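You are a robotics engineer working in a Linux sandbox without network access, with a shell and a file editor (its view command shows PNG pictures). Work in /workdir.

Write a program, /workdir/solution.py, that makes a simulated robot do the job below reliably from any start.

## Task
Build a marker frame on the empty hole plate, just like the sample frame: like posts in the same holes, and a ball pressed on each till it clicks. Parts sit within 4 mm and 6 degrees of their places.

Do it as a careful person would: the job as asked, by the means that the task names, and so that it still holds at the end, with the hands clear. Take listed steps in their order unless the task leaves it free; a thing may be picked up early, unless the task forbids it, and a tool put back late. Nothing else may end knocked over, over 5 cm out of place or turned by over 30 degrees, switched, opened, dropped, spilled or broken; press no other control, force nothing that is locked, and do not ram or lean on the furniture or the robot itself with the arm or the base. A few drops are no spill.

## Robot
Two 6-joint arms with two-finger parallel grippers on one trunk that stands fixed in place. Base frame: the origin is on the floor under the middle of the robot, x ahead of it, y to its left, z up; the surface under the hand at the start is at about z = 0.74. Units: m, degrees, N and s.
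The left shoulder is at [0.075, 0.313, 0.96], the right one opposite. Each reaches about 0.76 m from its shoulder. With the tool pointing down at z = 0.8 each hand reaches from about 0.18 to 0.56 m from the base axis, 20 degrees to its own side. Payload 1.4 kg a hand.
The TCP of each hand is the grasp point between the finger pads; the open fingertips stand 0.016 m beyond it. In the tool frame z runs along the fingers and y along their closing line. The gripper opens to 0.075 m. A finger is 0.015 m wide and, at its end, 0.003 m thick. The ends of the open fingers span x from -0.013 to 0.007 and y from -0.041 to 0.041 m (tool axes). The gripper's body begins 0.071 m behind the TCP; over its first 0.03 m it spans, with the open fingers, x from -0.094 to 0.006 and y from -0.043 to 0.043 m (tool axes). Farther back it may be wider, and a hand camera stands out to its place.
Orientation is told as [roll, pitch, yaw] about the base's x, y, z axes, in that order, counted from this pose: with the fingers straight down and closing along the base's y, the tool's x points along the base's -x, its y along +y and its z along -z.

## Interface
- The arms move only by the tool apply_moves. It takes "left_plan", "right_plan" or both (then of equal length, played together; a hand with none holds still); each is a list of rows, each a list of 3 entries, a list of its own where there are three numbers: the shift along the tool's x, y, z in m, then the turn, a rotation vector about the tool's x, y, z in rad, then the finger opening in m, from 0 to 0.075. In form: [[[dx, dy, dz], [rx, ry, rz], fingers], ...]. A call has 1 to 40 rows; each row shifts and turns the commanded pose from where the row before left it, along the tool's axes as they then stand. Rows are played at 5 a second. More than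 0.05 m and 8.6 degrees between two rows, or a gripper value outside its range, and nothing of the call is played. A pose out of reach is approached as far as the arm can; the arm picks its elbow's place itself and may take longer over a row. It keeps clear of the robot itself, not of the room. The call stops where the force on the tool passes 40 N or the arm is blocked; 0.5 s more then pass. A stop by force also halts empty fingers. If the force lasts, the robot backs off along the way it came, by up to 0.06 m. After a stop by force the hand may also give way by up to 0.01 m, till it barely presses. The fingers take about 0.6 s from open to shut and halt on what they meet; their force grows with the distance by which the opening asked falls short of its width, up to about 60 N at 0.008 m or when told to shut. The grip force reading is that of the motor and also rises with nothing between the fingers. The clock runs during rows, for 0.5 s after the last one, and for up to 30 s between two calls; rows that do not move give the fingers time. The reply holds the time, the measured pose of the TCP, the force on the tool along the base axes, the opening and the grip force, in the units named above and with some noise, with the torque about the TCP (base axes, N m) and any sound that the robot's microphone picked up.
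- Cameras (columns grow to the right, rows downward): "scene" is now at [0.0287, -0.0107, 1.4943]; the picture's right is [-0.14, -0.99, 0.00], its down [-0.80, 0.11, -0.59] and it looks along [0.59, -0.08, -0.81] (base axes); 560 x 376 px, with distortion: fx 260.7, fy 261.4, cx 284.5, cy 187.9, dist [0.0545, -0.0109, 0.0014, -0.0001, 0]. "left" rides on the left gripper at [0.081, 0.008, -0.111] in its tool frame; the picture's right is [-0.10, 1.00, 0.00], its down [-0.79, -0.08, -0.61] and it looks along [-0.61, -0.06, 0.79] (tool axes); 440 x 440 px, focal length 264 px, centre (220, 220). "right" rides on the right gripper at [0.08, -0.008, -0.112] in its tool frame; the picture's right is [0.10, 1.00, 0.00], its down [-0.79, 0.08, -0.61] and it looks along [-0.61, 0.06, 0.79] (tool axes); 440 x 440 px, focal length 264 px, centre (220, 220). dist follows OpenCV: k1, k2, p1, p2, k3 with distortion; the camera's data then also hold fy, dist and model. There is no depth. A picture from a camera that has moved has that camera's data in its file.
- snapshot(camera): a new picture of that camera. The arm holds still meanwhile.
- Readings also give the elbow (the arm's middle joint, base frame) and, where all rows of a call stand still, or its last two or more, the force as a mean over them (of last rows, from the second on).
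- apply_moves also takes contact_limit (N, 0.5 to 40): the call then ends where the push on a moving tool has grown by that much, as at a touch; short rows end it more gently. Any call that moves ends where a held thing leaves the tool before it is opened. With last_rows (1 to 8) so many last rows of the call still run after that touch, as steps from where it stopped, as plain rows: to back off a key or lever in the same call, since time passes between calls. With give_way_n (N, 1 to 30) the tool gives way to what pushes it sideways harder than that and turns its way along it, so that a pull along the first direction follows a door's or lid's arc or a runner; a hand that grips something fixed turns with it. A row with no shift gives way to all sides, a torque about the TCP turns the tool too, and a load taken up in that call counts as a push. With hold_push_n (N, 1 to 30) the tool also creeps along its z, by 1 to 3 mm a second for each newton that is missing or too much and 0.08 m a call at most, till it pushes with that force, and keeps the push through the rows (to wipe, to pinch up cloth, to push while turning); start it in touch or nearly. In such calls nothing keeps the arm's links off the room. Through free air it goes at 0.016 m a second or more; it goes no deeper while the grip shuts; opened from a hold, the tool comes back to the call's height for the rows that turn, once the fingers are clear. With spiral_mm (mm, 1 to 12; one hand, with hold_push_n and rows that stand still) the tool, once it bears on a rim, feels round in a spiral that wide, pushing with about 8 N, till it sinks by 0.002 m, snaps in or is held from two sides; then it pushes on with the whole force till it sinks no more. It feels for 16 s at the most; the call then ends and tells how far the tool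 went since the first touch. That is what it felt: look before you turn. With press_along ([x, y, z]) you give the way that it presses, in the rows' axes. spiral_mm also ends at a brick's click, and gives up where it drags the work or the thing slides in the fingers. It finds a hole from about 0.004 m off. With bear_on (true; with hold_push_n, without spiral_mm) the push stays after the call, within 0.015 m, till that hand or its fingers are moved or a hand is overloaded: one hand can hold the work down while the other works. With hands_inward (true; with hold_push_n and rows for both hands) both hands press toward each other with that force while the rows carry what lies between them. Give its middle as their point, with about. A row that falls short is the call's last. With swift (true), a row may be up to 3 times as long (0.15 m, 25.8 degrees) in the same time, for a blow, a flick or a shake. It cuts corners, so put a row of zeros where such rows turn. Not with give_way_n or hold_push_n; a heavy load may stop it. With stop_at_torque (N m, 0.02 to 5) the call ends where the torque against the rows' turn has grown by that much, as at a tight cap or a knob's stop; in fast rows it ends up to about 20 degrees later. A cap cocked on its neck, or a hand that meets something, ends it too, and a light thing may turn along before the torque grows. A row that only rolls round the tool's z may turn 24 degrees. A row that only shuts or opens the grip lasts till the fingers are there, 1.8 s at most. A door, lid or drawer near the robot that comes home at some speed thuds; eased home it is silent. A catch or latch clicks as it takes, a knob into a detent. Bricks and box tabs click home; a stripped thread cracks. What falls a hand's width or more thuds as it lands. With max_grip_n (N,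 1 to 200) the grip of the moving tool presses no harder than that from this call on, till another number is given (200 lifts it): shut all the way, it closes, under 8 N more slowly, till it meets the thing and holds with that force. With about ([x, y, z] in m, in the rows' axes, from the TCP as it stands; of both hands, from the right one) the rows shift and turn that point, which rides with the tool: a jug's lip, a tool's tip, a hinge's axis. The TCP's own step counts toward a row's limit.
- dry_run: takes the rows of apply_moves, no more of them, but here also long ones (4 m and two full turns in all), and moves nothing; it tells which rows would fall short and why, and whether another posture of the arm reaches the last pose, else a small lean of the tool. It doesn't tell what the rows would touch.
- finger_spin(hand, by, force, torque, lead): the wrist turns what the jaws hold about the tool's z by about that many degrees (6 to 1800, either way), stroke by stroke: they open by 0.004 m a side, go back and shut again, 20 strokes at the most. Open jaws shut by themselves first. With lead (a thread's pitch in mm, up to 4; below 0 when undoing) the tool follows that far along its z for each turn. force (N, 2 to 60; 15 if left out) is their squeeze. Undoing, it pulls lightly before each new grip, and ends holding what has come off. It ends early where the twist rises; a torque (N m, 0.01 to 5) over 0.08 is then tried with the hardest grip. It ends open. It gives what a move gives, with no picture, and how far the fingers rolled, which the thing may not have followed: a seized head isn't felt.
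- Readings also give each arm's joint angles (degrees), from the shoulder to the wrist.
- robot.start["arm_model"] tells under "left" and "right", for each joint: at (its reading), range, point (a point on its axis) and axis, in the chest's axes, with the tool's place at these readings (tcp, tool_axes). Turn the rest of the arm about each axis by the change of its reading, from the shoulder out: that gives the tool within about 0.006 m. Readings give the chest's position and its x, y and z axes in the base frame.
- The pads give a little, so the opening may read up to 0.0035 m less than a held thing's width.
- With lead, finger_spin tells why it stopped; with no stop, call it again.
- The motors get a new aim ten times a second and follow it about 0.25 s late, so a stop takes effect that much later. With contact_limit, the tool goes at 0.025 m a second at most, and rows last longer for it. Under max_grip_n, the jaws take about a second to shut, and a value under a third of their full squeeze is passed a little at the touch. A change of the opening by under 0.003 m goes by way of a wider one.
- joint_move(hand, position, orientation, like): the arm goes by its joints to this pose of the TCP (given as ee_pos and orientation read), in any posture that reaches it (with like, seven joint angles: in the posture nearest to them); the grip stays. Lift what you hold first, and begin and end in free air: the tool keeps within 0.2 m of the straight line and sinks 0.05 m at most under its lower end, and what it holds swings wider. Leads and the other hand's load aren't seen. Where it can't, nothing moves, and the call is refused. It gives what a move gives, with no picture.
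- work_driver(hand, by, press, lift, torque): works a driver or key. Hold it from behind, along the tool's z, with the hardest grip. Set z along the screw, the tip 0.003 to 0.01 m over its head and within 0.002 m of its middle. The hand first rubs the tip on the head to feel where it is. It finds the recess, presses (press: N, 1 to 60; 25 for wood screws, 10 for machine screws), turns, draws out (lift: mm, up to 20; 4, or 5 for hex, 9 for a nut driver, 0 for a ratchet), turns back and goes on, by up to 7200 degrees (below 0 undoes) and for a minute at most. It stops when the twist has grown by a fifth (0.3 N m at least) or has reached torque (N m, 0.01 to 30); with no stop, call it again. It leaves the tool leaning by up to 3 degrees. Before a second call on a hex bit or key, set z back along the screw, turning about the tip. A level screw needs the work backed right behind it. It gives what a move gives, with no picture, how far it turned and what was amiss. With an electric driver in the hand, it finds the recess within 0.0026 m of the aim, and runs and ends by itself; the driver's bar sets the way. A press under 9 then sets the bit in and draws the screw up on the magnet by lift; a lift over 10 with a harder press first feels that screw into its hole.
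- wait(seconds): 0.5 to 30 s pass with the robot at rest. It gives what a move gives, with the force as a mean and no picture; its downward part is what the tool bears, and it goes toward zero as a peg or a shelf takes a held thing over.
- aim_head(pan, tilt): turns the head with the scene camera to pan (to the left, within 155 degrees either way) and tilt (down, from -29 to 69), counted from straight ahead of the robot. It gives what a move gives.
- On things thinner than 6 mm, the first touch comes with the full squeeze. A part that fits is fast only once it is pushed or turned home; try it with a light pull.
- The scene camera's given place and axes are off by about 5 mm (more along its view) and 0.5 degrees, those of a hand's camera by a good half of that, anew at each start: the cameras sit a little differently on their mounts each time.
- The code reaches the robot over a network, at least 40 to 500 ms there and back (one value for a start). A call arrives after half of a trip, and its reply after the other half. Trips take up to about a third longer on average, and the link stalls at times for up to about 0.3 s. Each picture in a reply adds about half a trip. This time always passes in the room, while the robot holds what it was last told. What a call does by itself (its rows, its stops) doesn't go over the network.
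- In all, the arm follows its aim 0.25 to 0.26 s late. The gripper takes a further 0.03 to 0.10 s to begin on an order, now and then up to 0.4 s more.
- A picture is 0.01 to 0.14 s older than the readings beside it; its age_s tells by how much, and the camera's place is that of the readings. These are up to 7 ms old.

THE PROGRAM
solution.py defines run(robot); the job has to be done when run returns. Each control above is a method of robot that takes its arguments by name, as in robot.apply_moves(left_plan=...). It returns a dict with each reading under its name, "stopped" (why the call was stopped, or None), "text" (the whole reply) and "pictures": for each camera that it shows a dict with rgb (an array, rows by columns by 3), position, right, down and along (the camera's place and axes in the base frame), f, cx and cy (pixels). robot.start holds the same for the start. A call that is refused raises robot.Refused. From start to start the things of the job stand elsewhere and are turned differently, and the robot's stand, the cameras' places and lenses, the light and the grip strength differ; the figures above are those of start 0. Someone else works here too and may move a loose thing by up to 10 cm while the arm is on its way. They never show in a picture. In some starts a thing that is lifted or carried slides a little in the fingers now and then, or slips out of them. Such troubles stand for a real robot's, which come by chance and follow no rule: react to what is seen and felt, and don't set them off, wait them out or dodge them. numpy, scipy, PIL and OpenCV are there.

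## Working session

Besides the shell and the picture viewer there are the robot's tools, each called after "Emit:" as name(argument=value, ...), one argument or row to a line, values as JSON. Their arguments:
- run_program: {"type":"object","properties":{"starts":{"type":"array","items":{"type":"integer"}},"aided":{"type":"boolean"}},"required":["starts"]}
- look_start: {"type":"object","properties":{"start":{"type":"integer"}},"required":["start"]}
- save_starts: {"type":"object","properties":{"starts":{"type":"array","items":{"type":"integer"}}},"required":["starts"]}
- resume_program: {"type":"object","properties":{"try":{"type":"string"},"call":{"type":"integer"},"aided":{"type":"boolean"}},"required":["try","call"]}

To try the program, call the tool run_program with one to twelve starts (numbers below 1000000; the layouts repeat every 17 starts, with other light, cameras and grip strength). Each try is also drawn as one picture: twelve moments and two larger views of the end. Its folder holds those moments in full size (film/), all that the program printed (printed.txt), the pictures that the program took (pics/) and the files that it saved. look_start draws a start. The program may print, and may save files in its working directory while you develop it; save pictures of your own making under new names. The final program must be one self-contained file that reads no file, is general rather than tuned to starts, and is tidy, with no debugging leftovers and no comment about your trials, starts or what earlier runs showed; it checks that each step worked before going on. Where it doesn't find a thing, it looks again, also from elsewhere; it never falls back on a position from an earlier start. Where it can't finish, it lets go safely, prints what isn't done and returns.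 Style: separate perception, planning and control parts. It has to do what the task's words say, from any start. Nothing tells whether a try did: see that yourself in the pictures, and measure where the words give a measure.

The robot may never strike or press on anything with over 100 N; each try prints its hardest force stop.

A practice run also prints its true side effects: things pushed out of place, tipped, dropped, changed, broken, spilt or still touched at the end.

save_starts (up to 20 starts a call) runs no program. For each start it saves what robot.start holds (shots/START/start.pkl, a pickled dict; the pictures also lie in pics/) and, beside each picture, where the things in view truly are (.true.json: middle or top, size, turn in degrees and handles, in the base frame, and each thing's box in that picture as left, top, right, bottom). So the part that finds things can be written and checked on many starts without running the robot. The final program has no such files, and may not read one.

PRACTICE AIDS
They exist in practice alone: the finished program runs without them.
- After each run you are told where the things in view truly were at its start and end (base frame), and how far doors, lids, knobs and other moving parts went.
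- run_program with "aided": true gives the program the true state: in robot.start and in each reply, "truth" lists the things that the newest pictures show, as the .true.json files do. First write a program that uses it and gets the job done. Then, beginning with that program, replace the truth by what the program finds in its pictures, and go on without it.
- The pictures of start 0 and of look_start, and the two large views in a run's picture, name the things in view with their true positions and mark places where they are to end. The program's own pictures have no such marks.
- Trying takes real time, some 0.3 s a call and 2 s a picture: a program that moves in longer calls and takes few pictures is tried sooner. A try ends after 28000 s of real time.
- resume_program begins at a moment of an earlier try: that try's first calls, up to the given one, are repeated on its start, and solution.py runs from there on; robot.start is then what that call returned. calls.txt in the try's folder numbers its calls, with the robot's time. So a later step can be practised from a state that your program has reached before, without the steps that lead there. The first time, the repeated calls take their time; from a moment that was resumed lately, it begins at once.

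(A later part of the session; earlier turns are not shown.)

```bash
cd /workdir && sed -n 421,800p src/p2_see.py
```

```text
                   np.array(angles) * DEG)

    return (points, np.broadcast_to(part.axis, points.shape)), rim


def outline(eye, part, viewpoint):
    """The edges of a part as (contrast, points, tangents, a point on their bright side).

    Which edges there are follows from viewpoint, the eye's height along the part's axis.
    """
    kind = part.kind
    whole, flanks = np.linspace(-65, 65, 11), [-70, -56, -42, 42, 56, 70]
    if kind is BALL:
        ray = part.origin - eye
        shrink = kind.radius / norm(ray)
        limb = arc(part.origin - unit(ray) * kind.radius * shrink,
                   kind.radius * np.sqrt(1 - shrink ** 2), *across(unit(ray)),
                   np.arange(40) * 9 * DEG)
        neck = -np.sqrt(kind.radius ** 2 - SOCKET_RADIUS ** 2)
        sides, rim = cylinder_outline(eye, part, -kind.below, neck, SOCKET_RADIUS)
        inner = part.at((neck - kind.below) / 2)
        return [("any", *limb, part.origin), ("dark", *sides, inner),
                ("dark", *rim(-kind.below, viewpoint < -kind.below, whole), inner),
                ("dark", *rim(neck, False, whole[2:-2]), part.at(-2 * kind.below))]
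    sides, rim = cylinder_outline(eye, part, 0, kind.body, kind.radius)
    over, under = viewpoint > kind.body, viewpoint < 0
    pieces = [(*sides, part.middle),
              (*rim(BEVEL, under, flanks if under else whole), part.middle),
              (*rim(kind.body - BEVEL, over, flanks if over else whole), part.middle)]
    return [(kind.colour, *piece) for piece in pieces]


def clear_of_itself(eye, part, contrast, points):
    """Whether points of a ball's outline are not hidden by its own sphere or socket."""
    if part.kind is not BALL:
        return np.ones(len(points), bool)
    offsets = points - part.origin
    if contrast == "any":
        return angle_between(offsets, -part.axis) > 44 * DEG
    rays = unit(points - eye)
    behind = dot(offsets, rays)
    return (behind < -1 * MM) | (norm(offsets - rays * behind[:, None]) > BALL.radius + 1.2 * MM)


def find_edges(view, contrast, pixels, normals, reach):
    """Along each normal: how far off the strongest fitting edge lies, and if there is one."""
    steps = spread(reach + 1.5, 0.25)
    profile = sample(view.contrast[contrast], pixels[:, None] + normals[:, None] * steps[:, None])
    fall = profile[:, :-4] - profile[:, 4:]
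    energy = norm(fall) if contrast == "any" else np.maximum(fall, 0)
    steps = steps[2:-2]
    peak = np.argmax(energy * np.exp(-0.5 * (steps / (reach + 0.5)) ** 2) * (np.abs(steps) <= reach), 1)
    strength = energy[np.arange(len(peak)), peak]
    weight = (np.clip(energy - 0.5 * strength[:, None], 0, None) + 1e-9) \
        * (np.abs(steps - steps[peak][:, None]) <= 1.5)
    found = strength > (0.035 if contrast == "any" else 0.07)
    if contrast == "dark":
        within = pixels + normals * (steps[peak][:, None] - 2)
        found &= sample(view.likeness["dark"], within) > 0.6
    return weight @ steps / weight.sum(1), found


@dataclass(frozen=True)
class Doubt:
    """How far a guess may be off: across, sideways and along its axis, and in two leans."""
    shift: tuple
    lean: tuple


def fit_part(view, guess, doubt, sideways=None, start=None, reaches=(4, 2.5, 1.5)):
    """Fit a part's outline to the picture.  Returns it and the share of edges that agree."""
    sideways = across(guess.axis)[0] if sideways is None else sideways
    forth = unit(np.cross(sideways, guess.axis))
    frame = np.array([forth, np.cross(guess.axis, forth), guess.axis])
    shift, lean = np.array(doubt.shift), np.array(doubt.lean)
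    viewpoint = dot(view.eye - guess.origin, guess.axis)

    def placed(values):
        return Part(guess.kind, guess.origin + (values[:3] * shift) @ frame,
                    unit(guess.axis + (values[3:5] * lean) @ frame[:2]))

    values = np.zeros(6)
    if start is not None:
        values[:3] = frame @ (start.origin - guess.origin) / shift
        values[3:5] = frame[:2] @ start.axis / max(dot(start.axis, guess.axis), 0.3) / lean
    for reach in reaches:
        part = placed(values)
        seen, normals, usable, found = [], [], [], []
        for contrast, points, tangents, inner in outline(view.eye, part, viewpoint):
            pixels = view.project(points)
            normal = unit((view.project(points + 1e-4 * tangents) - pixels)[:, ::-1] * [1, -1])
            normal *= np.sign(dot(normal, pixels - view.project(inner)))[:, None]
            offset, there = find_edges(view, contrast, pixels, normal, reach)
            seen.append(pixels + normal * offset[:, None])
            normals.append(normal)
            found.append(there)
            shown = view.shows(points, 1.2 * MM) & clear_of_itself(view.eye, part, contrast, points)
            usable.append(shown & (there | (contrast != "dark")))
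        seen, normals, usable, found = map(np.concatenate, (seen, normals, usable, found))
        good = usable & found
        if good.sum() < 6:
            return guess, 0.0

        def gaps(trial):
            points = np.vstack([piece[1] for piece in outline(view.eye, placed(trial), viewpoint)])
            fringe = 0.15 * trial[5] - GLOW if guess.kind is BALL else COLOUR_FRINGE + 0.3 * trial[5]
            return dot(view.project(points[good]) - seen[good], normals[good]) - fringe

        def misfit(trial):
            gap = gaps(trial)
            softened = gap / (1 + (gap / (0.35 * reach)) ** 2) ** 0.4
            return np.concatenate([softened / (0.2 * np.sqrt(good.sum() / 8)), trial])

        values = least_squares(misfit, values, diff_step=None, method="lm").x
    return placed(values), np.sum(np.abs(gaps(values)) < 0.7) / usable.sum()


def measure_resting(view, part):
    """Refine a part that stands or lies at a known height; also tells how well it fits."""
    if part.upright:
        fitted, agreement = fit_part(view, part, Doubt((4 * MM, 4 * MM, 3 * MM), (0.1 * DEG, 0.1 * DEG)))
    else:
        fitted, agreement = fit_part(view, part, Doubt((3 * MM, 4 * MM, 4 * MM), (0.1 * DEG, 8 * DEG)),
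                                     unit(np.cross(UP, part.axis)))
    return replace(fitted, origin=view.at_height(fitted.origin, part.origin[Z])), agreement


def pinpoint(far_eye, far_point, near_eye, near_point):
    """The point on the near line of sight that best suits the far one and the height given."""
    far_ray, near_ray = unit(far_point - far_eye), unit(near_point - near_eye)
    slopes = np.r_[np.cross(far_ray, near_ray) / (0.7 * MM), near_ray[Z] / (0.9 * MM)]
    misses = np.r_[np.cross(far_ray, far_point - near_point) / (0.7 * MM), 0]
    return near_point + near_ray * (slopes @ misses) / (slopes @ slopes)


def socket_axis(view, middle, plates, upright_odds):
    """A ball's axis, from where its black socket shows and from the odds that it stands."""
    ray = unit(middle - view.eye)
    plane = np.array(across(ray))
    offsets = grid_of(*[spread(23 * MM, 1 * MM)] * 2)
    points = middle + offsets @ plane
    known = view.shows(points)
    on_ball = norm(offsets) < BALL.radius
    for plate in plates:
        for z in (TABLE_Z, PLATE_Z):
            known &= on_ball | ~covers(plate_middle(plate), PLATE_HALF, view.at_height(points, z), 3 * MM)
    evidence = (sample(view.likeness["dark"], view.project(points)) - 0.5) * known

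    tilt, yaw = grid_of(np.array([30, 45, 60, 73, 85, 100, 120, 145, 170]), np.arange(0, 360, 6)).T * DEG
    tilt, yaw = np.r_[0, tilt], np.r_[0, yaw]
    axes = heading(yaw) * np.sin(tilt)[:, None] + UP * np.cos(tilt)[:, None]
    pointing = -axes @ plane.T
    sine, cosine = norm(pointing)[:, None], (axes @ ray)[:, None]
    along = unit(pointing) @ offsets.T
    aside = (unit(pointing)[:, ::-1] * [1, -1]) @ offsets.T
    bulge = np.abs(cosine) * np.sqrt(np.maximum(SOCKET_RADIUS ** 2 - aside ** 2, 0))
    socket = ((np.abs(aside) < SOCKET_RADIUS) & (along > 10 * MM * sine - bulge)
              & (along < BALL.below * sine + bulge) & (~on_ball | (cosine > 0)))
    scores = socket @ evidence + (30 + 6 * upright_odds) * (tilt == 0) + 22 * np.isclose(tilt, LYING_BALL_TILT)
    return axes[scores.argmax()]


def stud_end_first(view, post):
    """Turn a lying post's axis so that it runs from the broad foot to the thin stud."""
    def stub_width(end, outward):
        sideways = unit(np.cross(outward, end - view.eye))
        along, aside = np.meshgrid(np.linspace(7, 14, 8) * MM, spread(9 * MM, 0.5 * MM))
        points = end + along[..., None] * outward + aside[..., None] * sideways
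        colours = sample(view.contrast["any"], view.project(points))
        ground = np.linspace(colours[:3].mean(0), colours[-3:].mean(0), len(colours))
        return np.mean(np.minimum(norm(colours - ground), 0.15) * (np.abs(aside) < 4.5 * MM))

    top = post.at(post.kind.body)
    if stub_width(post.origin, -post.axis) >= stub_width(top, post.axis):
        return post
    return Part(post.kind, top, -post.axis)


def settle_ball(view, ball, support, plates):
    """Tell from a ball's size and socket what it rests on, and how."""
    middle = fit_part(view, ball, Doubt((15 * MM,) * 3, (0.1 * DEG,) * 2))[0].origin
    floors = np.array([support(point) for point in middle + 12 * MM * heading(np.arange(8) * 45 * DEG)])
    standing, lying = (min(floors + lift - middle[Z], key=abs) for lift in (BALL.below, BALL.radius))
    odds = min((lying / (3.5 * MM)) ** 2, 4) - min((standing / (3.5 * MM)) ** 2, 4)
    axis = socket_axis(view, middle, plates, odds)
    miss = standing if axis[Z] == 1 else lying
    note(None, "settle", middle[Z] / MM, odds, miss / MM)  # dbg
    return Part(BALL, view.at_height(middle, middle[Z] + miss * (abs(miss) < 5 * MM)), axis)


def study_part(view, guess, support, known, plates):
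    """Find a part near a guess in a hand camera's picture, and how it stands or lies."""
    kind = guess.kind
    likeness = likeness_without(view, kind, known)
    floor = (lambda _: guess.origin[Z] - BALL.below) if kind is BALL else support
    seed = spot_part(view, kind, guess.middle, 22 * MM, 1.5 * MM, floor, likeness)[0][1].middle
    options = [(0.0, None)]
    for score, part in spot_part(view, kind, seed, 5 * MM, 0.6 * MM, floor, likeness):
        if score > 0.45:
            if kind is BALL:
                part = settle_ball(view, part, support, plates)
            elif not part.upright:
                part = stud_end_first(view, part)
            part, agreement = measure_resting(view, part)
            note(None, "study", score, agreement, part)  # dbg
            if agreement > 0.35:
                options.append((score + 2 * agreement, part))
    return max(options, key=score_of)[1]


def refit_held(view, guess):
    """The held part as the picture shows it, also if it has slid; None if it is not there."""
    sideways = view.tool.rot[:, Y]
    part, agreement = fit_part(view, guess, Doubt((3 * MM, 1 * MM, 3 * MM), (1 * DEG, 0.5 * DEG)), sideways)
    if agreement < 0.5:
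        slide = unit(np.cross(sideways, guess.origin - view.eye))
        starts = [replace(guess, origin=guess.origin + way * slide) for way in spread(9 * MM, 3 * MM)]
        part, agreement = max((fit_part(view, guess, Doubt((6 * MM, 1 * MM, 6 * MM), (4 * DEG, 0.5 * DEG)),
                                        sideways, start) for start in starts), key=lambda fit: fit[1])
        note(None, "WIDE REFIT", agreement, (part.origin - guess.origin) / MM, angle_between(part.axis, guess.axis) / DEG)  # dbg
    note(None, "refit", agreement)  # dbg
    return part if agreement > 0.3 else None


def find_post(view, guess, reach):
    """A post in its hole, which may lean a little; None if it does not show there."""
    post, agreement = fit_part(view, guess, Doubt((reach, reach, 0.05 * MM), (1.5 * DEG, 1.5 * DEG)))
    note(None, "post", agreement, (post.at(post.kind.body) - guess.at(post.kind.body)) / MM)  # dbg
    return post if agreement > 0.25 else None


def colour_cover(view, part):
    """The share of a post's body or a ball that shows its colour; NaN if it is hidden."""
    ray = unit(part.middle - view.eye)
    sideways = unit(np.cross(part.axis, ray)) * part.kind.radius
    lengthwise = np.cross(ray, sideways) if part.kind is BALL else part.axis * part.kind.body / 2
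    pattern = grid_of(np.linspace(-0.7, 0.7, 7), [-0.4, 0, 0.4])
    points = part.middle + pattern @ np.array([lengthwise, sideways])
    shown = view.shows(points)
    if shown.mean() < 0.6:
        return np.nan
    return sample(view.likeness[part.kind.colour], view.project(points[shown])).mean()


def read_pattern(view, plate):
    """The kind of post in each hole of a finished frame."""
    pattern = {}
    for hole in range(len(HOLES)):
        scores = [colour_cover(view, seated(kind, plate, hole))
                  * colour_cover(view, seated(BALL, plate, hole, kind)) for kind in POSTS]
        if np.nan_to_num(scores).max() > 0.12:
            pattern[hole] = POSTS[np.nanargmax(scores)]
    return pattern


def find_loose_parts(view, support, known, plates, clutter):
    """The posts and balls that stand or lie about on the table, other than those known."""
    ground = view.likeness["green"] + view.likeness["beige"]
    ring = heading(np.arange(16) * 22.5 * DEG) * 24 * MM
    marks = np.array([plate.place(CORNER_MARK) for plate in plates])
    parts = []
    for kind in (*POSTS, BALL):
        for score, part in spot_parts(view, kind, support, known):
            behind = view.at_height(part.middle, TABLE_Z)
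            on_plate = any(covers(plate_middle(plate), PLATE_HALF, point)
                           for plate in plates for point in (behind, part.middle))
            if (score > (0.55 if kind is BALL else 0.45)
                    and (on_plate or sample(ground, view.project(part.middle + ring)).mean() > 0.3)
                    and norm(marks - view.at_height(part.middle, PLATE_Z)).min() > 13 * MM
                    and not any(covers(pose, half, behind, 4 * MM) for pose, half in clutter)):
                parts.append(part)
    return parts


def find_fingertip(view, sign):
    """The pixel of one fingertip in front of the plain table, or None."""
    tip = FINGER_TIP * [1, sign, 1] + [0, sign * view.opening / 2, 0]
    expected, root = view.project(view.tool.place(np.array([tip, tip + np.array([-5.5, 3 * sign, -20]) * MM])))
    forth = unit(expected - root)
    aside = forth[::-1] * [-1, 1]
    along, side = np.arange(-32, 24, 0.25), np.arange(-22, 22, 0.25)
    patch = sample(view.rgb, expected + along[:, None, None] * forth + side[:, None] * aside)[..., 1]
    finger, table = np.percentile(patch, 3), np.median(patch[-40:])
    labels = cv2.connectedComponents((patch < (finger + table) / 2).astype(np.uint8))[1]
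    if table < 0.6 or not labels[0].any():
        return None
    rows, columns = np.nonzero(labels == np.bincount(labels[0][labels[0] > 0]).argmax())
    end = rows > rows.max() - 12
    if not 140 < end.sum() < 330 or rows.max() > len(along) - 16:
        return None
    return (expected + forth * (along[0] + 0.25 * (rows[end].mean() + 5))
            + aside * (side[0] + 0.25 * columns[end].mean()))


def camera_shift(view):
    """How far a hand's camera sits from its given place (tool frame), by the fingertips."""
    pixels = [find_fingertip(view, sign) for sign in (-1, 1)]
    if any(pixel is None for pixel in pixels):
        return None
    rays = view.rays(np.array(pixels)) @ view.tool.rot
    span = np.array([0, view.opening + 2 * FINGER_TIP[Y], 0])
    depths = np.linalg.lstsq(np.stack([-rays[0], rays[1]], 1), span, rcond=None)[0]
    tips = rays * depths[:, None]
    shift = FINGER_TIP * [1, 0, 1] - tips.mean(0) - view.tool.inverse().place(view.eye)
    return shift if norm(tips[1] - tips[0] - span) < 1 * MM and norm(shift) < 14 * MM else None


# =============================================================================
# Perception: the arms' true poses
# =============================================================================

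class Calibration:
    """A Kalman filter over both arms' errors and the plate's place, fed by plate sights."""
    SIGHT_NOISE = np.diag(np.repeat([0.6 * MM, 0.12 * DEG], 3) ** 2)

    def __init__(self):
        size = len(ArmModel.SPREAD)
        self.slots = {side: slice(i * size, (i + 1) * size) for i, side in enumerate(SIDES.values())}
        self.state = np.concatenate([ArmModel.typical(side).values for side in self.slots] + [np.zeros(3)])
        self.covariance = np.diag(np.concatenate([ArmModel.SPREAD] * 2 + [np.ones(3)]) ** 2)
        self.models = {}
        self._publish()

    def _publish(self):
        self.models = {side: ArmModel(side, self.state[slot].copy()) for side, slot in self.slots.items()}

    @staticmethod
    def _plate_of(state):
        return level_pose(state[-3], state[-2], PLATE_Z, state[-1])

    @property
    def plate(self):
        return self._plate_of(self.state)

    def place_plate(self, pose, shift=10 * MM, swing=1.5 * DEG):
        """Start afresh from a rough pose of the plate."""
        self.state[-3:] = pose.pos[X], pose.pos[Y], pose.yaw
        self.covariance[-3:, :] = self.covariance[:, -3:] = 0
        self.loosen_plate(shift, swing)

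    def loosen_plate(self, shift, swing):
        self.covariance[-3:, -3:] += np.diag([shift, shift, swing]) ** 2

    def learn(self, side, q, tool, sight):
        """Take in a sight of the plate, made with joints q while the tool was thought at tool."""
        plate_in_tool = tool.inverse() @ sight.pose

        def misfit(state):
            seen = ArmModel(side, state[self.slots[side]]).pose(q) @ plate_in_tool
            plate = self._plate_of(state)
            return np.concatenate([seen.pos - plate.pos, turn_vector(seen.rot @ plate.rot.T)])

        def slopes(state):
            here = misfit(state)
            return here, np.array([misfit(state + step) - here for step in 1e-6 * np.eye(len(state))]).T / 1e-6

        noise = sight.covariance + self.SIGHT_NOISE
        error, slope = slopes(self.state)
        if error @ np.linalg.solve(slope @ self.covariance @ slope.T + noise, error) > 30:
            self.loosen_plate(30 * MM, 10 * DEG)
        state = self.state
        for _ in range(2):
            gain = self.covariance @ slope.T @ np.linalg.inv(slope @ self.covariance @ slope.T + noise)
            state = self.state - gain @ (error + slope @ (self.state - state))
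            error, slope = slopes(state)
        keep = np.eye(len(state)) - gain @ slope
        self.covariance = keep @ self.covariance @ keep.T + gain @ noise @ gain.T
        self.state = state
        self._publish()
```

```bash
cd /workdir && cat src/p3_plan.py src/p3b_choice.py
```

```text
# =============================================================================
# Planning: what is where, and room for the hand
# =============================================================================

@dataclass(frozen=True, eq=False)
class Block:
    """Something in the way: a rounded rectangle, from the floor up to its pose."""
    pose: Pose
    half: np.ndarray
    radius: float = 0.0

    @classmethod
    def around(cls, part):
        radius = part.kind.radius
        low, high = part.at(radius - part.kind.below), part.at(part.kind.above - radius)
        middle, run = (low + high) / 2, high - low
        pose = level_pose(*middle[:2], max(low[Z], high[Z]) + radius, np.arctan2(run[Y], run[X]))
        return cls(pose, np.array([norm(run[:2]) / 2, 0]), radius)

    def gaps(self, points):
        local = (points - self.pose.pos) @ self.pose.rot
        x, y = np.abs(local[..., X]) - self.half[X], np.abs(local[..., Y]) - self.half[Y]
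        beside = np.hypot(np.maximum(x, 0), np.maximum(y, 0)) - self.radius
        above = local[..., Z]
        return np.where(np.minimum(beside, above) > 0, np.hypot(beside, above), np.maximum(beside, above))


TABLE = Block(level_pose(0.57, 0, TABLE_Z, 0), np.array([0.5, 0.7]))
BACK_WALL = Block(level_pose(1.45, 0, 2, 0), np.array([0.5, 1.0]))


def least_gaps(blocks, poses, points):
    """For each pose and block, how near these points of the tool come to it."""
    placed = poses.place_all(points)
    reach = norm(points).max() + 0.05
    gaps = [block.gaps(placed).min(-1) if block.gaps(poses.pos).min() < reach
            else np.full(poses.pos.shape[:-1], 0.05) for block in blocks]
    return np.stack(gaps, -1)


@lru_cache
def hand_points(opening):
    """Points on the skin of the fingers, the gripper's body and its camera."""
    half = []
    for z in np.array([16, 8, 1, -6, -16, -26, -37, -48, -60]) * MM:
        far, thickness = np.interp(z, FINGER_Z, FINGER_FAR_X), np.interp(z, FINGER_Z, FINGER_THICKNESS)
        xs = np.linspace(far, FINGER_NEAR_X, 2 + int((FINGER_NEAR_X - far) / (14 * MM)))
        half.append(grid_of(xs, opening / 2 + np.array([0, thickness]), [z]))
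    half.append(grid_of(np.linspace(-94, 6, 7), [8, 26, 44], [-71]) * MM)
    half.append(grid_of([-94, 6], [8, 26, 44], [-90, -115, -145]) * MM)
    half.append(grid_of([30, 50], [8], [-135]) * MM)
    half.append(grid_of([62, 81, 100], [9, 27], [-130, -105]) * MM)
    half = np.vstack(half)
    return np.vstack([half, half * [1, -1, 1]])


def part_points(part):
    """Points on the skin of a part."""
    first, second = across(part.axis)
    ring = np.array([first, second, -first, -second]) * part.kind.radius
    heights = np.linspace(-part.kind.below, part.kind.body, 5)
    return (part.origin + heights[:, None, None] * part.axis + ring).reshape(-1, 3)


@dataclass(frozen=True)
class Slot:
    """One part of the frame: a post in a hole, or the ball on that post."""
    kind: Kind
    hole: int
    post: Kind

    def __str__(self):
        return f"{self.kind.name} at {HOLE_NAMES[self.hole]}"

    def on(self, plate):
        return seated(self.kind, plate, self.hole, self.post)

    @property
    def base(self):
        return Slot(self.post, self.hole, self.post)


@dataclass(frozen=True)
class Layout:
    """Where everything on the table is."""
    plate: Pose
    sample: Pose
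    slots: tuple
    filled: frozenset = frozenset()
    loose: tuple = ()
    holders: tuple = ()
    clutter: tuple = ()

    @property
    def plates(self):
        return self.plate, self.sample

    @property
    def missing(self):
        return [slot for slot in self.slots if slot not in self.filled]

    def mounted(self, but=None):
        return ([slot.on(self.sample) for slot in self.slots]
                + [slot.on(self.plate) for slot in self.filled if slot != but])

    def slabs(self):
        return ([Block(plate_middle(plate), PLATE_HALF) for plate in self.plates]
                + [Block(holder, HOLDER_HALF) for holder in self.holders])

    def blocks(self, but=None):
        """Everything that is in the way, but for one loose part or filled slot."""
        parts = [part for part in self.loose if part is not but] + self.mounted(but)
        return [TABLE, BACK_WALL, *self.slabs(), *(Block(*patch) for patch in self.clutter),
                *map(Block.around, parts)]

    def support(self, point):
        """The height of what a part at this place rests on."""
        return max([TABLE_Z] + [slab.pose.pos[Z] for slab in self.slabs() if covers(slab.pose, slab.half, point)])


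# =============================================================================
# Planning: grips and stances
# =============================================================================

SPINS = np.arange(0, 360, 10) * DEG
CAMERA_IN_TOOL = np.array([81, 0, -111]) * MM
LOOK_LIFT = 75 * MM
IMPOSSIBLE = 1000.0


def pick_opening(kind):
    return 2 * kind.radius + 20 * MM


def grip_on(kind, tilt, lying, skew=0.0):
    """A part in the tool frame, held so that the tool leans by tilt when it is upright."""
    axis = np.array([-np.sin(tilt) * np.cos(skew), np.sin(skew), -np.cos(tilt) * np.cos(skew)])
    if kind is BALL:
        return Part(kind, np.array([1.5, 0, 8.5] if lying else [-1, 0, 4]) * MM, axis)
    pad = np.array([3.5, 0, 13] if lying else [2, 0, 10]) * MM
    inset = 6 * MM if lying else min(kind.body / 2 - 1 * MM, 16 * MM)
    return Part(kind, pad - axis * (kind.body - inset), axis)


@lru_cache
def grips_for(kind, lying):
    if not lying:
        return [grip_on(kind, tilt * DEG, False) for tilt in (*range(-10, 35, 5), *range(33, 61, 3))]
    skews = (0, -25, 25, -50, 50) if kind is BALL else (0,)
    return [grip_on(kind, tilt * DEG, True, skew * DEG)
            for skew in skews for tilt in range(-120, 131, 20 if skew else 10)]


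def tilt_of(grip):
    return np.arctan2(-grip.axis[X], -grip.axis[Z])


def tool_poses(grip, part, spins):
    """The tool poses that put the gripped part where part is, at these spins about its axis."""
    upright = tool_rotation(tilt_of(grip), 0.0)
    upright = turn_between(upright @ grip.axis, UP) @ upright
    rot = turn_between(UP, part.axis) @ turn_about(Z, spins) @ upright
    return Pose(rot, part.origin - rot @ grip.origin)


@dataclass(frozen=True)
class Stance:
    cost: float
    spin: float


def best_stance(model, grip, part, blocks, spins=SPINS):
    """The spin about a part's axis that gives the hand most ease, room and sight."""
    poses = tool_poses(grip, part, spins)
    q = model.joints(poses)
    possible = in_range(q) & in_range(model.joints(poses.shifted(LOOK_LIFT * UP)), 3 * DEG)
    possible &= poses.rot[:, Z, Z] < -0.4
    if not possible.any():
        return Stance(IMPOSSIBLE, 0.0)
    poses, q, spins = poses[possible], q[possible], spins[possible]
    gaps = least_gaps(blocks, poses, hand_points(pick_opening(part.kind)))
    wanted = np.array([18 * MM if block.radius else 10 * MM for block in blocks])
    crowding = np.sum((np.maximum(wanted - gaps, 0) / (5 * MM)) ** 2, -1)
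    crowding[np.any(gaps < wanted / 7, -1)] = IMPOSSIBLE
    sight_lines = np.linspace([grip.tip, grip.origin], [CAMERA_IN_TOOL] * 2, 14)[2:].reshape(-1, 3)
    parts = [block for block in blocks if block.radius] or [BACK_WALL]
    hidden = 2 * ramp(least_gaps(parts, poses, sight_lines).min(-1), 9 * MM, 2 * MM)
    strain = ((q[:, 5] / (80 * DEG)) ** 2 + ((q[:, 4] - np.pi / 2) / (45 * DEG)) ** 2
              + 1.5 * ramp(q[:, 2], 55 * DEG, 34 * DEG) + 30 * poses.rot[:, Z, Y] ** 2)
    costs = crowding + hidden + strain
    return Stance(min(costs.min(), IMPOSSIBLE), spins[costs.argmin()])


def nearest_pose(grip, part, tool):
    """The tool pose that puts the gripped part where part is, turning least from tool."""
    rot = turn_between(tool.rot @ grip.axis, part.axis) @ tool.rot
    return Pose(rot, part.origin - rot @ grip.origin)


def level_grip(grip, part, tool):
    """The same for a lying part, with the turn about the upright alone."""
    axis = tool.rot @ grip.axis
    rot = turn_about(Z, np.arctan2(np.cross(axis, part.axis)[Z], dot(axis[:2], part.axis[:2]))) @ tool.rot
    return Pose(rot, part.origin - rot @ grip.origin)


# =============================================================================
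# Planning: paths
# =============================================================================

ROW_STEP, ROW_TURN = 22 * MM, 5 * DEG


def straight(start, end, step=ROW_STEP):
    """Poses on the straight way from start to end, without start."""
    swing = turn_vector(end.rot @ start.rot.T)
    count = int(np.ceil(max(norm(end.pos - start.pos) / step, norm(swing) / ROW_TURN, 1)))
    shares = np.linspace(0, 1, count + 1)[1:, None]
    return Pose(turn(shares * swing) @ start.rot, start.pos + shares * (end.pos - start.pos))


def sweep(model, start, end):
    """Joint angles on the way from one pose to another, slowing toward the end."""
    first, last = model.joints(start), model.joints(end)
    rows = max(norm(end.pos - start.pos) / ROW_STEP, np.abs(last - first).max() / ROW_TURN)
    shares = np.linspace(0, 1, int(1.15 * rows) + 3)[1:, None]
    return first + (1 - (1 - shares) ** 1.5) * (last - first)


def route(model, start, end, blocks, points):
    """Joint angles that rise, cross and sink from start to end, as low as leaves room."""
    best = (-np.inf, None)
    for level in np.arange(min(start.pos[Z], end.pos[Z]), 1.0, 10 * MM):
        first, last = (pose.shifted(max(level - pose.pos[Z], 0) * UP) for pose in (start, end))
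        crossing = sweep(model, first, last)
        path = [model.joints(straight(start, first))] if level > start.pos[Z] else []
        path += [crossing] + ([model.joints(straight(last, end, 15 * MM))] if level > end.pos[Z] else [])
        path = np.vstack(path)
        if not in_range(path, 6 * DEG).all():
            continue
        halfway = (crossing + np.vstack([model.joints(first), crossing[:-1]])) / 2
        gap = least_gaps(blocks, model.pose(np.vstack([crossing, halfway])), points).min()
        if gap > best[0]:
            best = (gap, path)
        if gap > 22 * MM:
            break
    return best[1]


def park_pose(side):
    """Where a hand hides nothing from the head camera."""
    return Pose(tool_rotation(0.0, 20 * DEG * side), np.array([0.27, 0.42 * side, 0.96]))


def search_poses(side):
    """Poses from which a hand's camera sweeps its half of the table."""
    return [Pose(tool_rotation(tilt * DEG, side * yaw * DEG), np.array([x, side * y, 0.95]))
            for x, y, tilt, yaw in ((0.26, 0.36, -15, 10), (0.26, 0.24, -15, -40), (0.32, 0.08, -10, -25),
                                    (0.46, 0.12, 10, -25), (0.46, 0.3, 10, 0))]


def viewing_postures(model, plate, blocks, count):
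    """Joint angles, as unlike each other as may be, from which the camera sees the plate well."""
    tilt, swing, distance, aside = grid_of(np.array([0, 15, 30, 40]) * DEG, spread(50 * DEG, 25 * DEG),
                                           [0.24, 0.29, 0.34, 0.4, 0.46], spread(20 * DEG, 20 * DEG)).T
    yaw = bearing(model.side, plate.pos) + swing
    slant = np.minimum(tilt + 18 * DEG, np.maximum(45 * DEG, tilt + 15 * DEG))
    eye = plate.pos + distance[:, None] * (np.cos(slant)[:, None] * UP
                                           - np.sin(slant)[:, None] * heading(yaw + aside))
    rot = tool_rotation(tilt, yaw)
    poses = Pose(rot, eye - rot @ CAMERA_IN_TOOL)
    q = model.joints(poses)
    usable = in_range(q) & (least_gaps(blocks, poses, hand_points(FULL_OPENING)).min(-1) > 30 * MM)
    usable &= poses.pos[:, X] > 0.25
    q, blur = q[usable], (distance / np.cos(slant))[usable]
    if not len(q):
        return q
    q = q[blur <= max(0.49, np.sort(blur)[:3 * count].max())]
    traits = q * [3, 1.5, 1, 1.5, 1.5, 1]
    chosen = [norm(traits - traits.mean(0)).argmin()]
    while len(chosen) < min(count, len(q)):
        chosen.append(norm(traits[:, None] - traits[chosen]).min(1).argmax())
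    return q[chosen[:1] + sorted(chosen[1:], key=lambda index: q[index, 5])]
# =============================================================================
# Planning: which part goes next, and where
# =============================================================================

RELAY_COST = 14.0
EASY_REACH = 0.69
LONGEST_PULL = 42 * MM


@dataclass(frozen=True, eq=False)
class Move:
    """A part, how an arm grips it, and the slot that it is meant for.

    A move that is not direct only puts the part down where it can be gripped better.
    """
    cost: float
    side: int
    part: Part
    grip: Part
    spin: float
    slot: Slot
    direct: bool


@dataclass(frozen=True, eq=False)
class Trouble:
    """A place where a step has failed, and with which arm and grip."""
    place: np.ndarray
    side: int
    grip: Part


def wariness(troubles, side, grip, part):
    """The cost of trying again what has failed; another grip or arm costs less."""
    return sum(9 + (trouble.side == side) * (3 + 6 * (angle_between(trouble.grip.axis, grip.axis) < 11 * DEG))
               for trouble in troubles if norm(trouble.place - part.origin) < 15 * MM)


def can_stand_up(grip):
    """Whether the hand keeps clear of the table when it holds the lying part upright."""
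    return -42 * DEG < tilt_of(grip) < 52 * DEG and abs(grip.axis[Y]) < 0.2


def relay_cost(grip, part):
    if part.upright or can_stand_up(grip):
        return RELAY_COST + (tilt_of(grip) / (45 * DEG)) ** 2
    return 2 * RELAY_COST + 25 * grip.axis[Y] ** 2


def mount_stance(model, grip, slot, layout):
    """Mounting is surest with the camera looking down on the plate at a slant."""
    stance = best_stance(model, grip, slot.on(layout.plate), layout.blocks(slot.base))
    tilt = tilt_of(grip) / DEG
    return replace(stance, cost=stance.cost + ((tilt - 12) / 18) ** 2 + 2 * max(tilt - 48, 0))


def choose_move(models, layout, slots, troubles):
    """The next move toward filling these slots, or None if no part for them can be gripped.

    Parts are shared out among the slots first.  Then goes the part that is easy
    to take and whose slot would be hardest to reach once the others are filled.
    """
    @lru_cache(maxsize=None)
    def picks(part):
        blocks = layout.blocks(part)
        return [(side, grip, best_stance(model, grip, part, blocks))
                for side, model in models.items() for grip in grips_for(part.kind, not part.upright)]

    @lru_cache(maxsize=None)
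    def mounting(side, grip, slot):
        return (mount_stance(models[side], grip, slot, layout).cost
                + wariness(troubles, side, grip, slot.on(layout.plate)))

    def best_move(part, slot):
        easiest = min(mounting(side, grip, slot) for side in models for grip in grips_for(slot.kind, False))
        moves = []
        for side, grip, stance in picks(part):
            relay = direct = relay_cost(grip, part) + easiest
            if stance.cost < IMPOSSIBLE and (part.upright or part.kind is not BALL):
                direct = min(mounting(side, grip, slot), relay)
            cost = stance.cost + wariness(troubles, side, grip, part) + direct
            moves.append(Move(cost, side, part, grip, stance.spin, slot, direct < relay))
        return min(moves, key=lambda move: move.cost)

    chosen = []
    for kind in (*POSTS, BALL):
        table = [[best_move(part, slot) for slot in slots if slot.kind is kind]
                 for part in layout.loose if part.kind is kind]
        if table:
            pairs = zip(*linear_sum_assignment([[move.cost for move in row] for row in table]))
            chosen += [table[row][column] for row, column in pairs]

    def urgency(move):
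        if not move.direct:
            return -0.3 * move.cost
        crowded = replace(layout, filled=layout.filled | set(slots) - {move.slot})
        now, later = (mount_stance(models[move.side], move.grip, move.slot, state).cost
                      for state in (layout, crowded))
        return min(later - now, 30) - 0.3 * (move.cost - now)

    return max((move for move in chosen if move.cost < IMPOSSIBLE), key=urgency, default=None)


def free_places(layout, count):
    """Well spaced places on the table with much room, in easy reach of both arms."""
    places = grid_of(np.arange(0.26, 0.66, 0.02), spread(0.4, 0.02), [TABLE_Z])
    room = np.min([block.gaps(places) for block in layout.blocks() if block is not TABLE], axis=0)
    merit = np.minimum(room, 70 * MM) - 0.1 * norm(places - [0.38, 0, TABLE_Z])
    chosen = []
    for place in places[np.argsort(-merit)]:
        if len(chosen) < count and all(norm(place - other) > 70 * MM for other in chosen):
            chosen.append(place)
    return chosen


def ways_to_rest(kind, place):
    """A part standing at a place on the table, then lying there in many directions."""
    tilt = LYING_BALL_TILT if kind is BALL else 90 * DEG
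    axes = heading(np.arange(0, 360, 30) * DEG) * np.sin(tilt) + UP * np.cos(tilt)
    return ([Part(kind, place + kind.below * UP)]
            + [Part(kind, place + kind.radius * UP - axis * kind.body / 2, axis) for axis in axes])


def choose_spot(models, side, held, layout, slot):
    """How to put the held part down so that it is easiest to go on from there: (part, spin)."""
    blocks = layout.blocks()
    options = {False: [], True: []}    # for a standing and a lying part: (cost to go on, model, grip)
    for model in models.values():
        options[False] += [(mount_stance(model, grip, slot, layout).cost, model, grip)
                           for grip in grips_for(held.kind, False)]
        options[True] += [(RELAY_COST + (tilt_of(grip) / (45 * DEG)) ** 2, model, grip)
                          for grip in grips_for(held.kind, True) if can_stand_up(grip)]
    easiest = sorted(options[False], key=lambda option: option[0])[:8]
    options = {False: [(cost - easiest[0][0], *rest) for cost, *rest in easiest], True: options[True]}

    best = (3 * IMPOSSIBLE, None, None)
    parts = [part for place in free_places(layout, 14) for part in ways_to_rest(held.kind, place)]
    for part in sorted(parts, key=lambda part: not part.upright):
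        if not part.upright and best[0] < RELAY_COST:
            break
        stance = best_stance(models[side], held, part, blocks)
        if stance.cost < min(best[0], IMPOSSIBLE):
            cost = stance.cost + min(later + best_stance(model, grip, part, blocks).cost
                                     for later, model, grip in options[not part.upright])
            best = min(best, (cost, part, stance.spin), key=lambda option: option[0])
    return best[1:]


def choose_pull(layout, longest):
    """A short free shift of the plate, if that is needed to bring all holes within reach."""
    def farthest(shift):
        places = layout.plate.place(HOLES[[slot.hole for slot in layout.missing]]) + shift
        return np.min([norm((places - shoulder_of(side))[:, :2]) for side in SIDES.values()], axis=0).max()

    if farthest(0.0) < EASY_REACH or longest < 10 * MM:
        return None
    corners = grid_of(np.linspace(-1, 1, 21), np.linspace(-1, 1, 15), [0]) * [*PLATE_HALF, 0] - 15 * MM * UP
    footprint = plate_middle(layout.plate).place(corners)
    others = replace(layout, plate=layout.sample, filled=frozenset()).blocks()[1:]
    shifts = [length * heading(angle) for length in np.linspace(0.4, 1, 4) * longest
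              for angle in np.arange(120, 241, 15) * DEG]
    free = [shift for shift in shifts if min(block.gaps(footprint + shift).min() for block in others) > 6 * MM]
    return min(free, key=farthest, default=None)


def pulls_straight(layout, slot, shift):
    """Whether a pull at this slot's post shifts the plate without turning it much."""
    return norm(np.cross(slot.on(layout.plate).origin - plate_middle(layout.plate).pos, unit(shift))) < 40 * MM
```

```bash
cd /workdir && cat src/p4_ctrl.py; cat dev/build.sh dev/dbg.py dev/stub_main.py
```

```text
# =============================================================================
# Control
# =============================================================================

class Setback(Exception):
    """A step did not work; the job has to look again and go on from there."""


JOINTS = np.arange(6)
SHOULDER_JOINT, WRIST_PITCH, WRIST_YAW = 1, 3, 4
STIFFNESS = np.array([80.0, 80.0, 80.0, 10.0, 10.0, 10.0])
PAD_GIVE = 1.7 * MM


class Arm:
    """One arm with its gripper and camera.  Poses given to it are true ones.

    Its joints are soft and stick.  Long moves therefore lead each joint by its
    friction, and fine ones are made of short pulses; both learn as they go.
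    """

    def __init__(self, robot, name, calibration):
        self.robot, self.name, self.side = robot, name, SIDES[name]
        self.calibration = calibration
        self.friction = np.ones(6)
        self.stiction = np.array([[0, 0.15, 0, 0.35, 0.3, 0],          # going back
                                  [0, 0.4, 0, 0.35, 0.3, 0]]) * DEG      # going forth
        self.opening, self.clicked = FULL_OPENING, False
        self.held = self.errand = None    # the part in the fingers (tool frame), and its slot
        self._read(robot.start)
        self.aim, self.aim_known = forward(self.q, self.side), False
        self.picture = robot.start["pictures"][name]
        self.table = table_colour(self.picture["rgb"])
        self.given_camera = self.camera = forward(self.q, self.side).inverse() @ camera_pose(self.picture)

    @property
    def model(self):
        return self.calibration.models[self.side]

    @property
    def pose(self):
        return self.model.pose(self.q)

    def _read(self, reply):
        rot = Rotation.from_euler("xyz", reply[self.name + "_orientation"], degrees=True).as_matrix()
        pose = Pose(rot @ TOOL_DOWN, np.array(reply[self.name + "_ee_pos"]))
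        angles = np.delete(reply[self.name + "_joint angles"], 2) * DEG
        self.q = blend(angles, 0.04 * DEG, pose, 0.04 * DEG, self.side)
        self.width = reply[self.name + "_opening"]
        self.force = np.array(reply[self.name + "_force"])  # dbg
        self.clicked |= "snap" in (reply.get("heard") or "")
        self.reply = reply

    def look(self):
        self.picture = self.robot.snapshot(camera=self.name)["pictures"][self.name]
        pose = camera_pose(self.picture) @ self.given_camera.inverse()
        self.q = blend(self.q, 0.08 * DEG, pose, 0.04 * DEG, self.side)
        return self.view()

    def view(self):
        """The last picture, placed by what is now known of the arm."""
        return View(self.picture, self.pose @ self.camera, self.table, self.pose, self.width)

    def holds(self, kind):
        return abs(self.width + PAD_GIVE - 2 * kind.radius) < 2.5 * MM

    def anchor(self):
        """Make the commanded pose known again by commanding one outright."""
        pose = forward(self.lead(self.q), self.side)
        angles = Rotation.from_matrix(pose.rot @ TOOL_DOWN).as_euler("xyz", degrees=True)
        try:
            self._read(self.robot.joint_move(hand=self.name, position=pose.pos.tolist(),
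                                             orientation=angles.tolist(),
                                             like=self.reply[self.name + "_joint angles"]))
        except self.robot.Refused as refusal:
            print(f"the {self.name} arm goes on from its last aim: {refusal}")
        else:
            self.aim, self.aim_known = pose, True

    def play(self, aims, opening=None):
        """Command these joint angles, one row each.  Returns whether all were played."""
        if not self.aim_known:
            self.anchor()
        self.opening = self.opening if opening is None else opening
        rows, poses, last = [], [], self.aim
        for aim in np.clip(aims, JOINT_RANGE[0] - 7 * DEG, JOINT_RANGE[1] + 5 * DEG):
            goal = forward(aim, self.side)
            size = max(norm(goal.pos - last.pos) / (49 * MM), norm(turn_vector(last.rot.T @ goal.rot)) / (8.5 * DEG))
            for left in range(int(size) + 1, 0, -1):
                shift = np.round((goal.pos - last.pos) @ last.rot / left, 4)
                swing = np.round(turn_vector(last.rot.T @ goal.rot) / left, 4)
                last = last @ Pose(turn(swing), shift)
                rows.append([shift.tolist(), swing.tolist(), float(self.opening)])
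                poses.append(last)
        for first in range(0, len(rows), 40):
            self._read(self.robot.apply_moves(**{self.name + "_plan": rows[first:first + 40]}))
            self.aim = poses[:first + 40][-1]
            if self.reply["stopped"] or "out of reach" in self.reply["text"]:
                self.aim, self.aim_known = forward(self.q, self.side), False
                note(self, "STOPPED", self.reply["stopped"], self.reply["text"][:200].replace("\n", " "))  # dbg
                return False
        return True

    def lead(self, q, way=0):
        """The aims with which joints at q go back (-1), rest (0) or go forth (1)."""
        back, forth = sliding_lag(q)
        return q + (forth - back) / 2 + way * self.friction * (forth + back) / 2

    def follow(self, path, opening=None, learn=True):
        """Move through these joint angles."""
        steps = np.diff(np.vstack([self.q, path]), axis=0)
        way = np.clip(steps / (0.08 * DEG), -1, 1)
        aims = self.lead(path, way)
        if not self.play(np.vstack([aims, aims[-1], aims[-1], self.lead(path[-1])]), opening):
            raise Setback(f"the {self.name} arm was stopped: {self.reply['stopped'] or 'out of reach'}")
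        if learn and np.any(np.abs(path[-1] - self.q) > np.array([1, 1, 1.5, 2, 2, 2]) * DEG):
            note(self, "OFF", (path[-1] - self.q) / DEG)  # dbg
            self.aim_known = False
        elif learn and len(path) > 3:
            sure = np.abs(way[-3:].mean(0)) > 0.99
            self.friction += 0.2 * sure * np.clip((path[-1] - self.q) / (aims[-1] - path[-1] + 1e-9), -0.4, 0.4)

    def go_straight(self, pose, opening=None, step=12 * MM, learn=True):
        path = self.model.joints(straight(self.pose, pose, step))
        if not in_range(path, 6 * DEG).all():
            raise Setback(f"the {self.name} arm does not reach")
        self.follow(path, opening, learn)

    def rise(self, height, step=12 * MM):
        """Go straight up, as far as the arm reaches."""
        path = self.model.joints(straight(self.pose, self.pose.shifted(height * UP), step))
        path = path[np.logical_and.accumulate(in_range(path, 8 * DEG))]
        if len(path):
            self.follow(path, learn=False)

    def travel(self, pose, blocks, opening=None):
        points = hand_points(self.opening if self.held is None else 2 * self.held.kind.radius)
        if self.held is not None:
            points = np.vstack([points, part_points(self.held)])
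        path = route(self.model, self.pose, pose, blocks, points)
        if path is None:
            raise Setback(f"the {self.name} arm finds no way")
        self.follow(path, opening)

    def nudge(self, change, pulse, rows, learn=True):
        """Shift some joints a little, by a pulse past their friction that lasts so many rows."""
        start, way = self.q, np.sign(change)
        going = (way > 0).astype(int), JOINTS
        push = self.lead(start, way) + way * (self.stiction[going] + pulse)
        self.play([self.lead(start)] + [push] * rows + [self.lead(start + change)])
        if learn and np.any((way == 0) & (np.abs(self.q - start) > np.array([1, 1, 1.5, 3, 3, 3]) * 0.3 * DEG)):
            note(self, "CREEP", (self.q - start) / DEG)  # dbg
            self.aim_known = False
        elif learn:
            short = pulse * (1 - (self.q - start) / (change + 1e-9))
            self.stiction[going] += np.clip(0.5 * short, -0.3 * DEG, 0.3 * DEG)

    def course(self, point, place):
        """What takes a point of the tool to a place, by shoulder and wrist alone.

        Returns the joints' changes and the way that the point goes with each.
        """
        slopes = jacobian(self.q, self.side, point)[:3]
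        used = [SHOULDER_JOINT, WRIST_PITCH, WRIST_YAW]
        change = np.zeros(6)
        change[used] = np.linalg.solve(slopes[:, used], place - self.pose.place(point))
        return change, change * norm(slopes.T)

    def dip(self, point, way, learn=True):
        """Swing the arm from the shoulder, so that a point of the tool goes this far down."""
        lever = norm(jacobian(self.q, self.side, point)[:3, SHOULDER_JOINT])
        change = (JOINTS == SHOULDER_JOINT) * way / lever
        self.nudge(change, np.abs(change) / 0.9, 3, learn)

    def steer(self, point, place, heights, tolerance):
        """Bring a point of the tool to where a dip, between the two heights long, ends at place.

        Returns whether it was there already.
        """
        for attempt in range(4):
            change, ways = self.course(point, place)
            height = ways[SHOULDER_JOINT]
            astray = (np.abs(ways) > tolerance) & (JOINTS != SHOULDER_JOINT)
            note(self, "steer", ways[[1, 3, 4]] / MM)  # dbg
            if not heights[0] < height < heights[1] + 8 * MM * astray.any():
                self.dip(point, height - np.mean(heights))
            elif astray.any():
                change = np.clip(change, -2 * DEG, 2 * DEG) * astray
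                self.nudge(change, 2.3 * DEG * np.abs(change / DEG) ** 0.75, 1)
            else:
                return attempt == 0
        return False

    def rest(self, opening=None):
        """Stay where the arm is, without pushing."""
        self.play([self.lead(self.q)] * 2, opening)

    def push(self, point, force):
        """Bear for a moment with this force at a point of the tool."""
        give = jacobian(self.q, self.side, point)[:3].T @ force / STIFFNESS
        aim = self.lead(self.q, np.clip(give / (0.3 * DEG), -1, 1) * (STIFFNESS > 20)) + give
        self.play([self.q + 0.6 * (aim - self.q), aim, aim, aim])

    def drag(self, shift):
        """Pull what the fingers hold along the table, making up for the joints' give."""
        most = np.array([5, 3, 3, 14, 10, 5]) * DEG
        end = self.pose.shifted(shift - 1 * MM * UP)
        aim = self.lead(self.q)
        for goal in [*self.model.joints(straight(self.pose, end, 4 * MM)), self.model.joints(end)]:
            aim = goal + np.clip(aim - self.q, -most, most) - 0.3 * (goal - self.q)
            self.play([aim, aim])
            note(self, "drag", (self.pose.pos - end.pos) / MM, (aim - self.q) / DEG, self.force)  # dbg
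        self.rest()


#!/bin/bash
cd /workdir; export LC_ALL=C; cat src/p*.py dev/dbg.py > dev/main.py


# ---- development only
np.set_printoptions(precision=2, suppress=True, linewidth=220)
REC = [None]
import sys as _sys, builtins as _b
OUT = [None]
def print(*a):
    _b.print(f"[{getattr(REC[0],'n','')}] !!", *a)
    if OUT[0]: _b.print(f"[{getattr(REC[0],'n','')}] !!", *a, file=OUT[0], flush=True)
def _fmt(a):
    if isinstance(a, Part): return f"{a.kind.name[0]}@{np.round(a.origin*1000,1)}" + ("" if a.tilt < 0.01 else f"ax{a.axis}")
    if isinstance(a, (float, np.floating)): return f"{a:.2f}"
    return str(a)
def note(arm, tag, *a):
    R = REC[0]; x = ""
    if R is None: return
    if arm is not None:
        r = arm.reply
        if tag in ('dipped', 'sunk', 'pushed', 'gripped', 'gap', 'down'): x = f" F={np.round(arm.force)} w={arm.width*1000:.1f} {r.get('heard') or ''}"
    _b.print(f"[{getattr(R,'n','')}]{'' if arm is None else arm.name[0]} {tag}", *map(_fmt, a), x, file=OUT[0] or _sys.stdout, flush=True)
def note_truth(arm, slot):
    T = getattr(REC[0], 'truth', None)
    if not T: return
    p = arm.held.moved(arm.pose).middle
    note(None, "      truth", [(t['name'][:6], t['centre'], t['tilt']) for t in T if t['name'] == 'hole plate' or (t['name'].endswith(('post', 'ball')) and norm(np.array(t['centre'][:2]) - p[:2]) < 0.02)], "thought", np.round(p, 4).tolist())
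import sys,shutil,importlib.util; sys.path.insert(0,'/workdir/dev')
import wrap
def run(robot):
    shutil.copy('/workdir/dev/main.py','main_used.py')
    import main
    R=main.REC[0]=wrap.Rec(robot); main.OUT[0]=open('notes.txt','w')
    try: main.run(R)
    finally: R.save()
```

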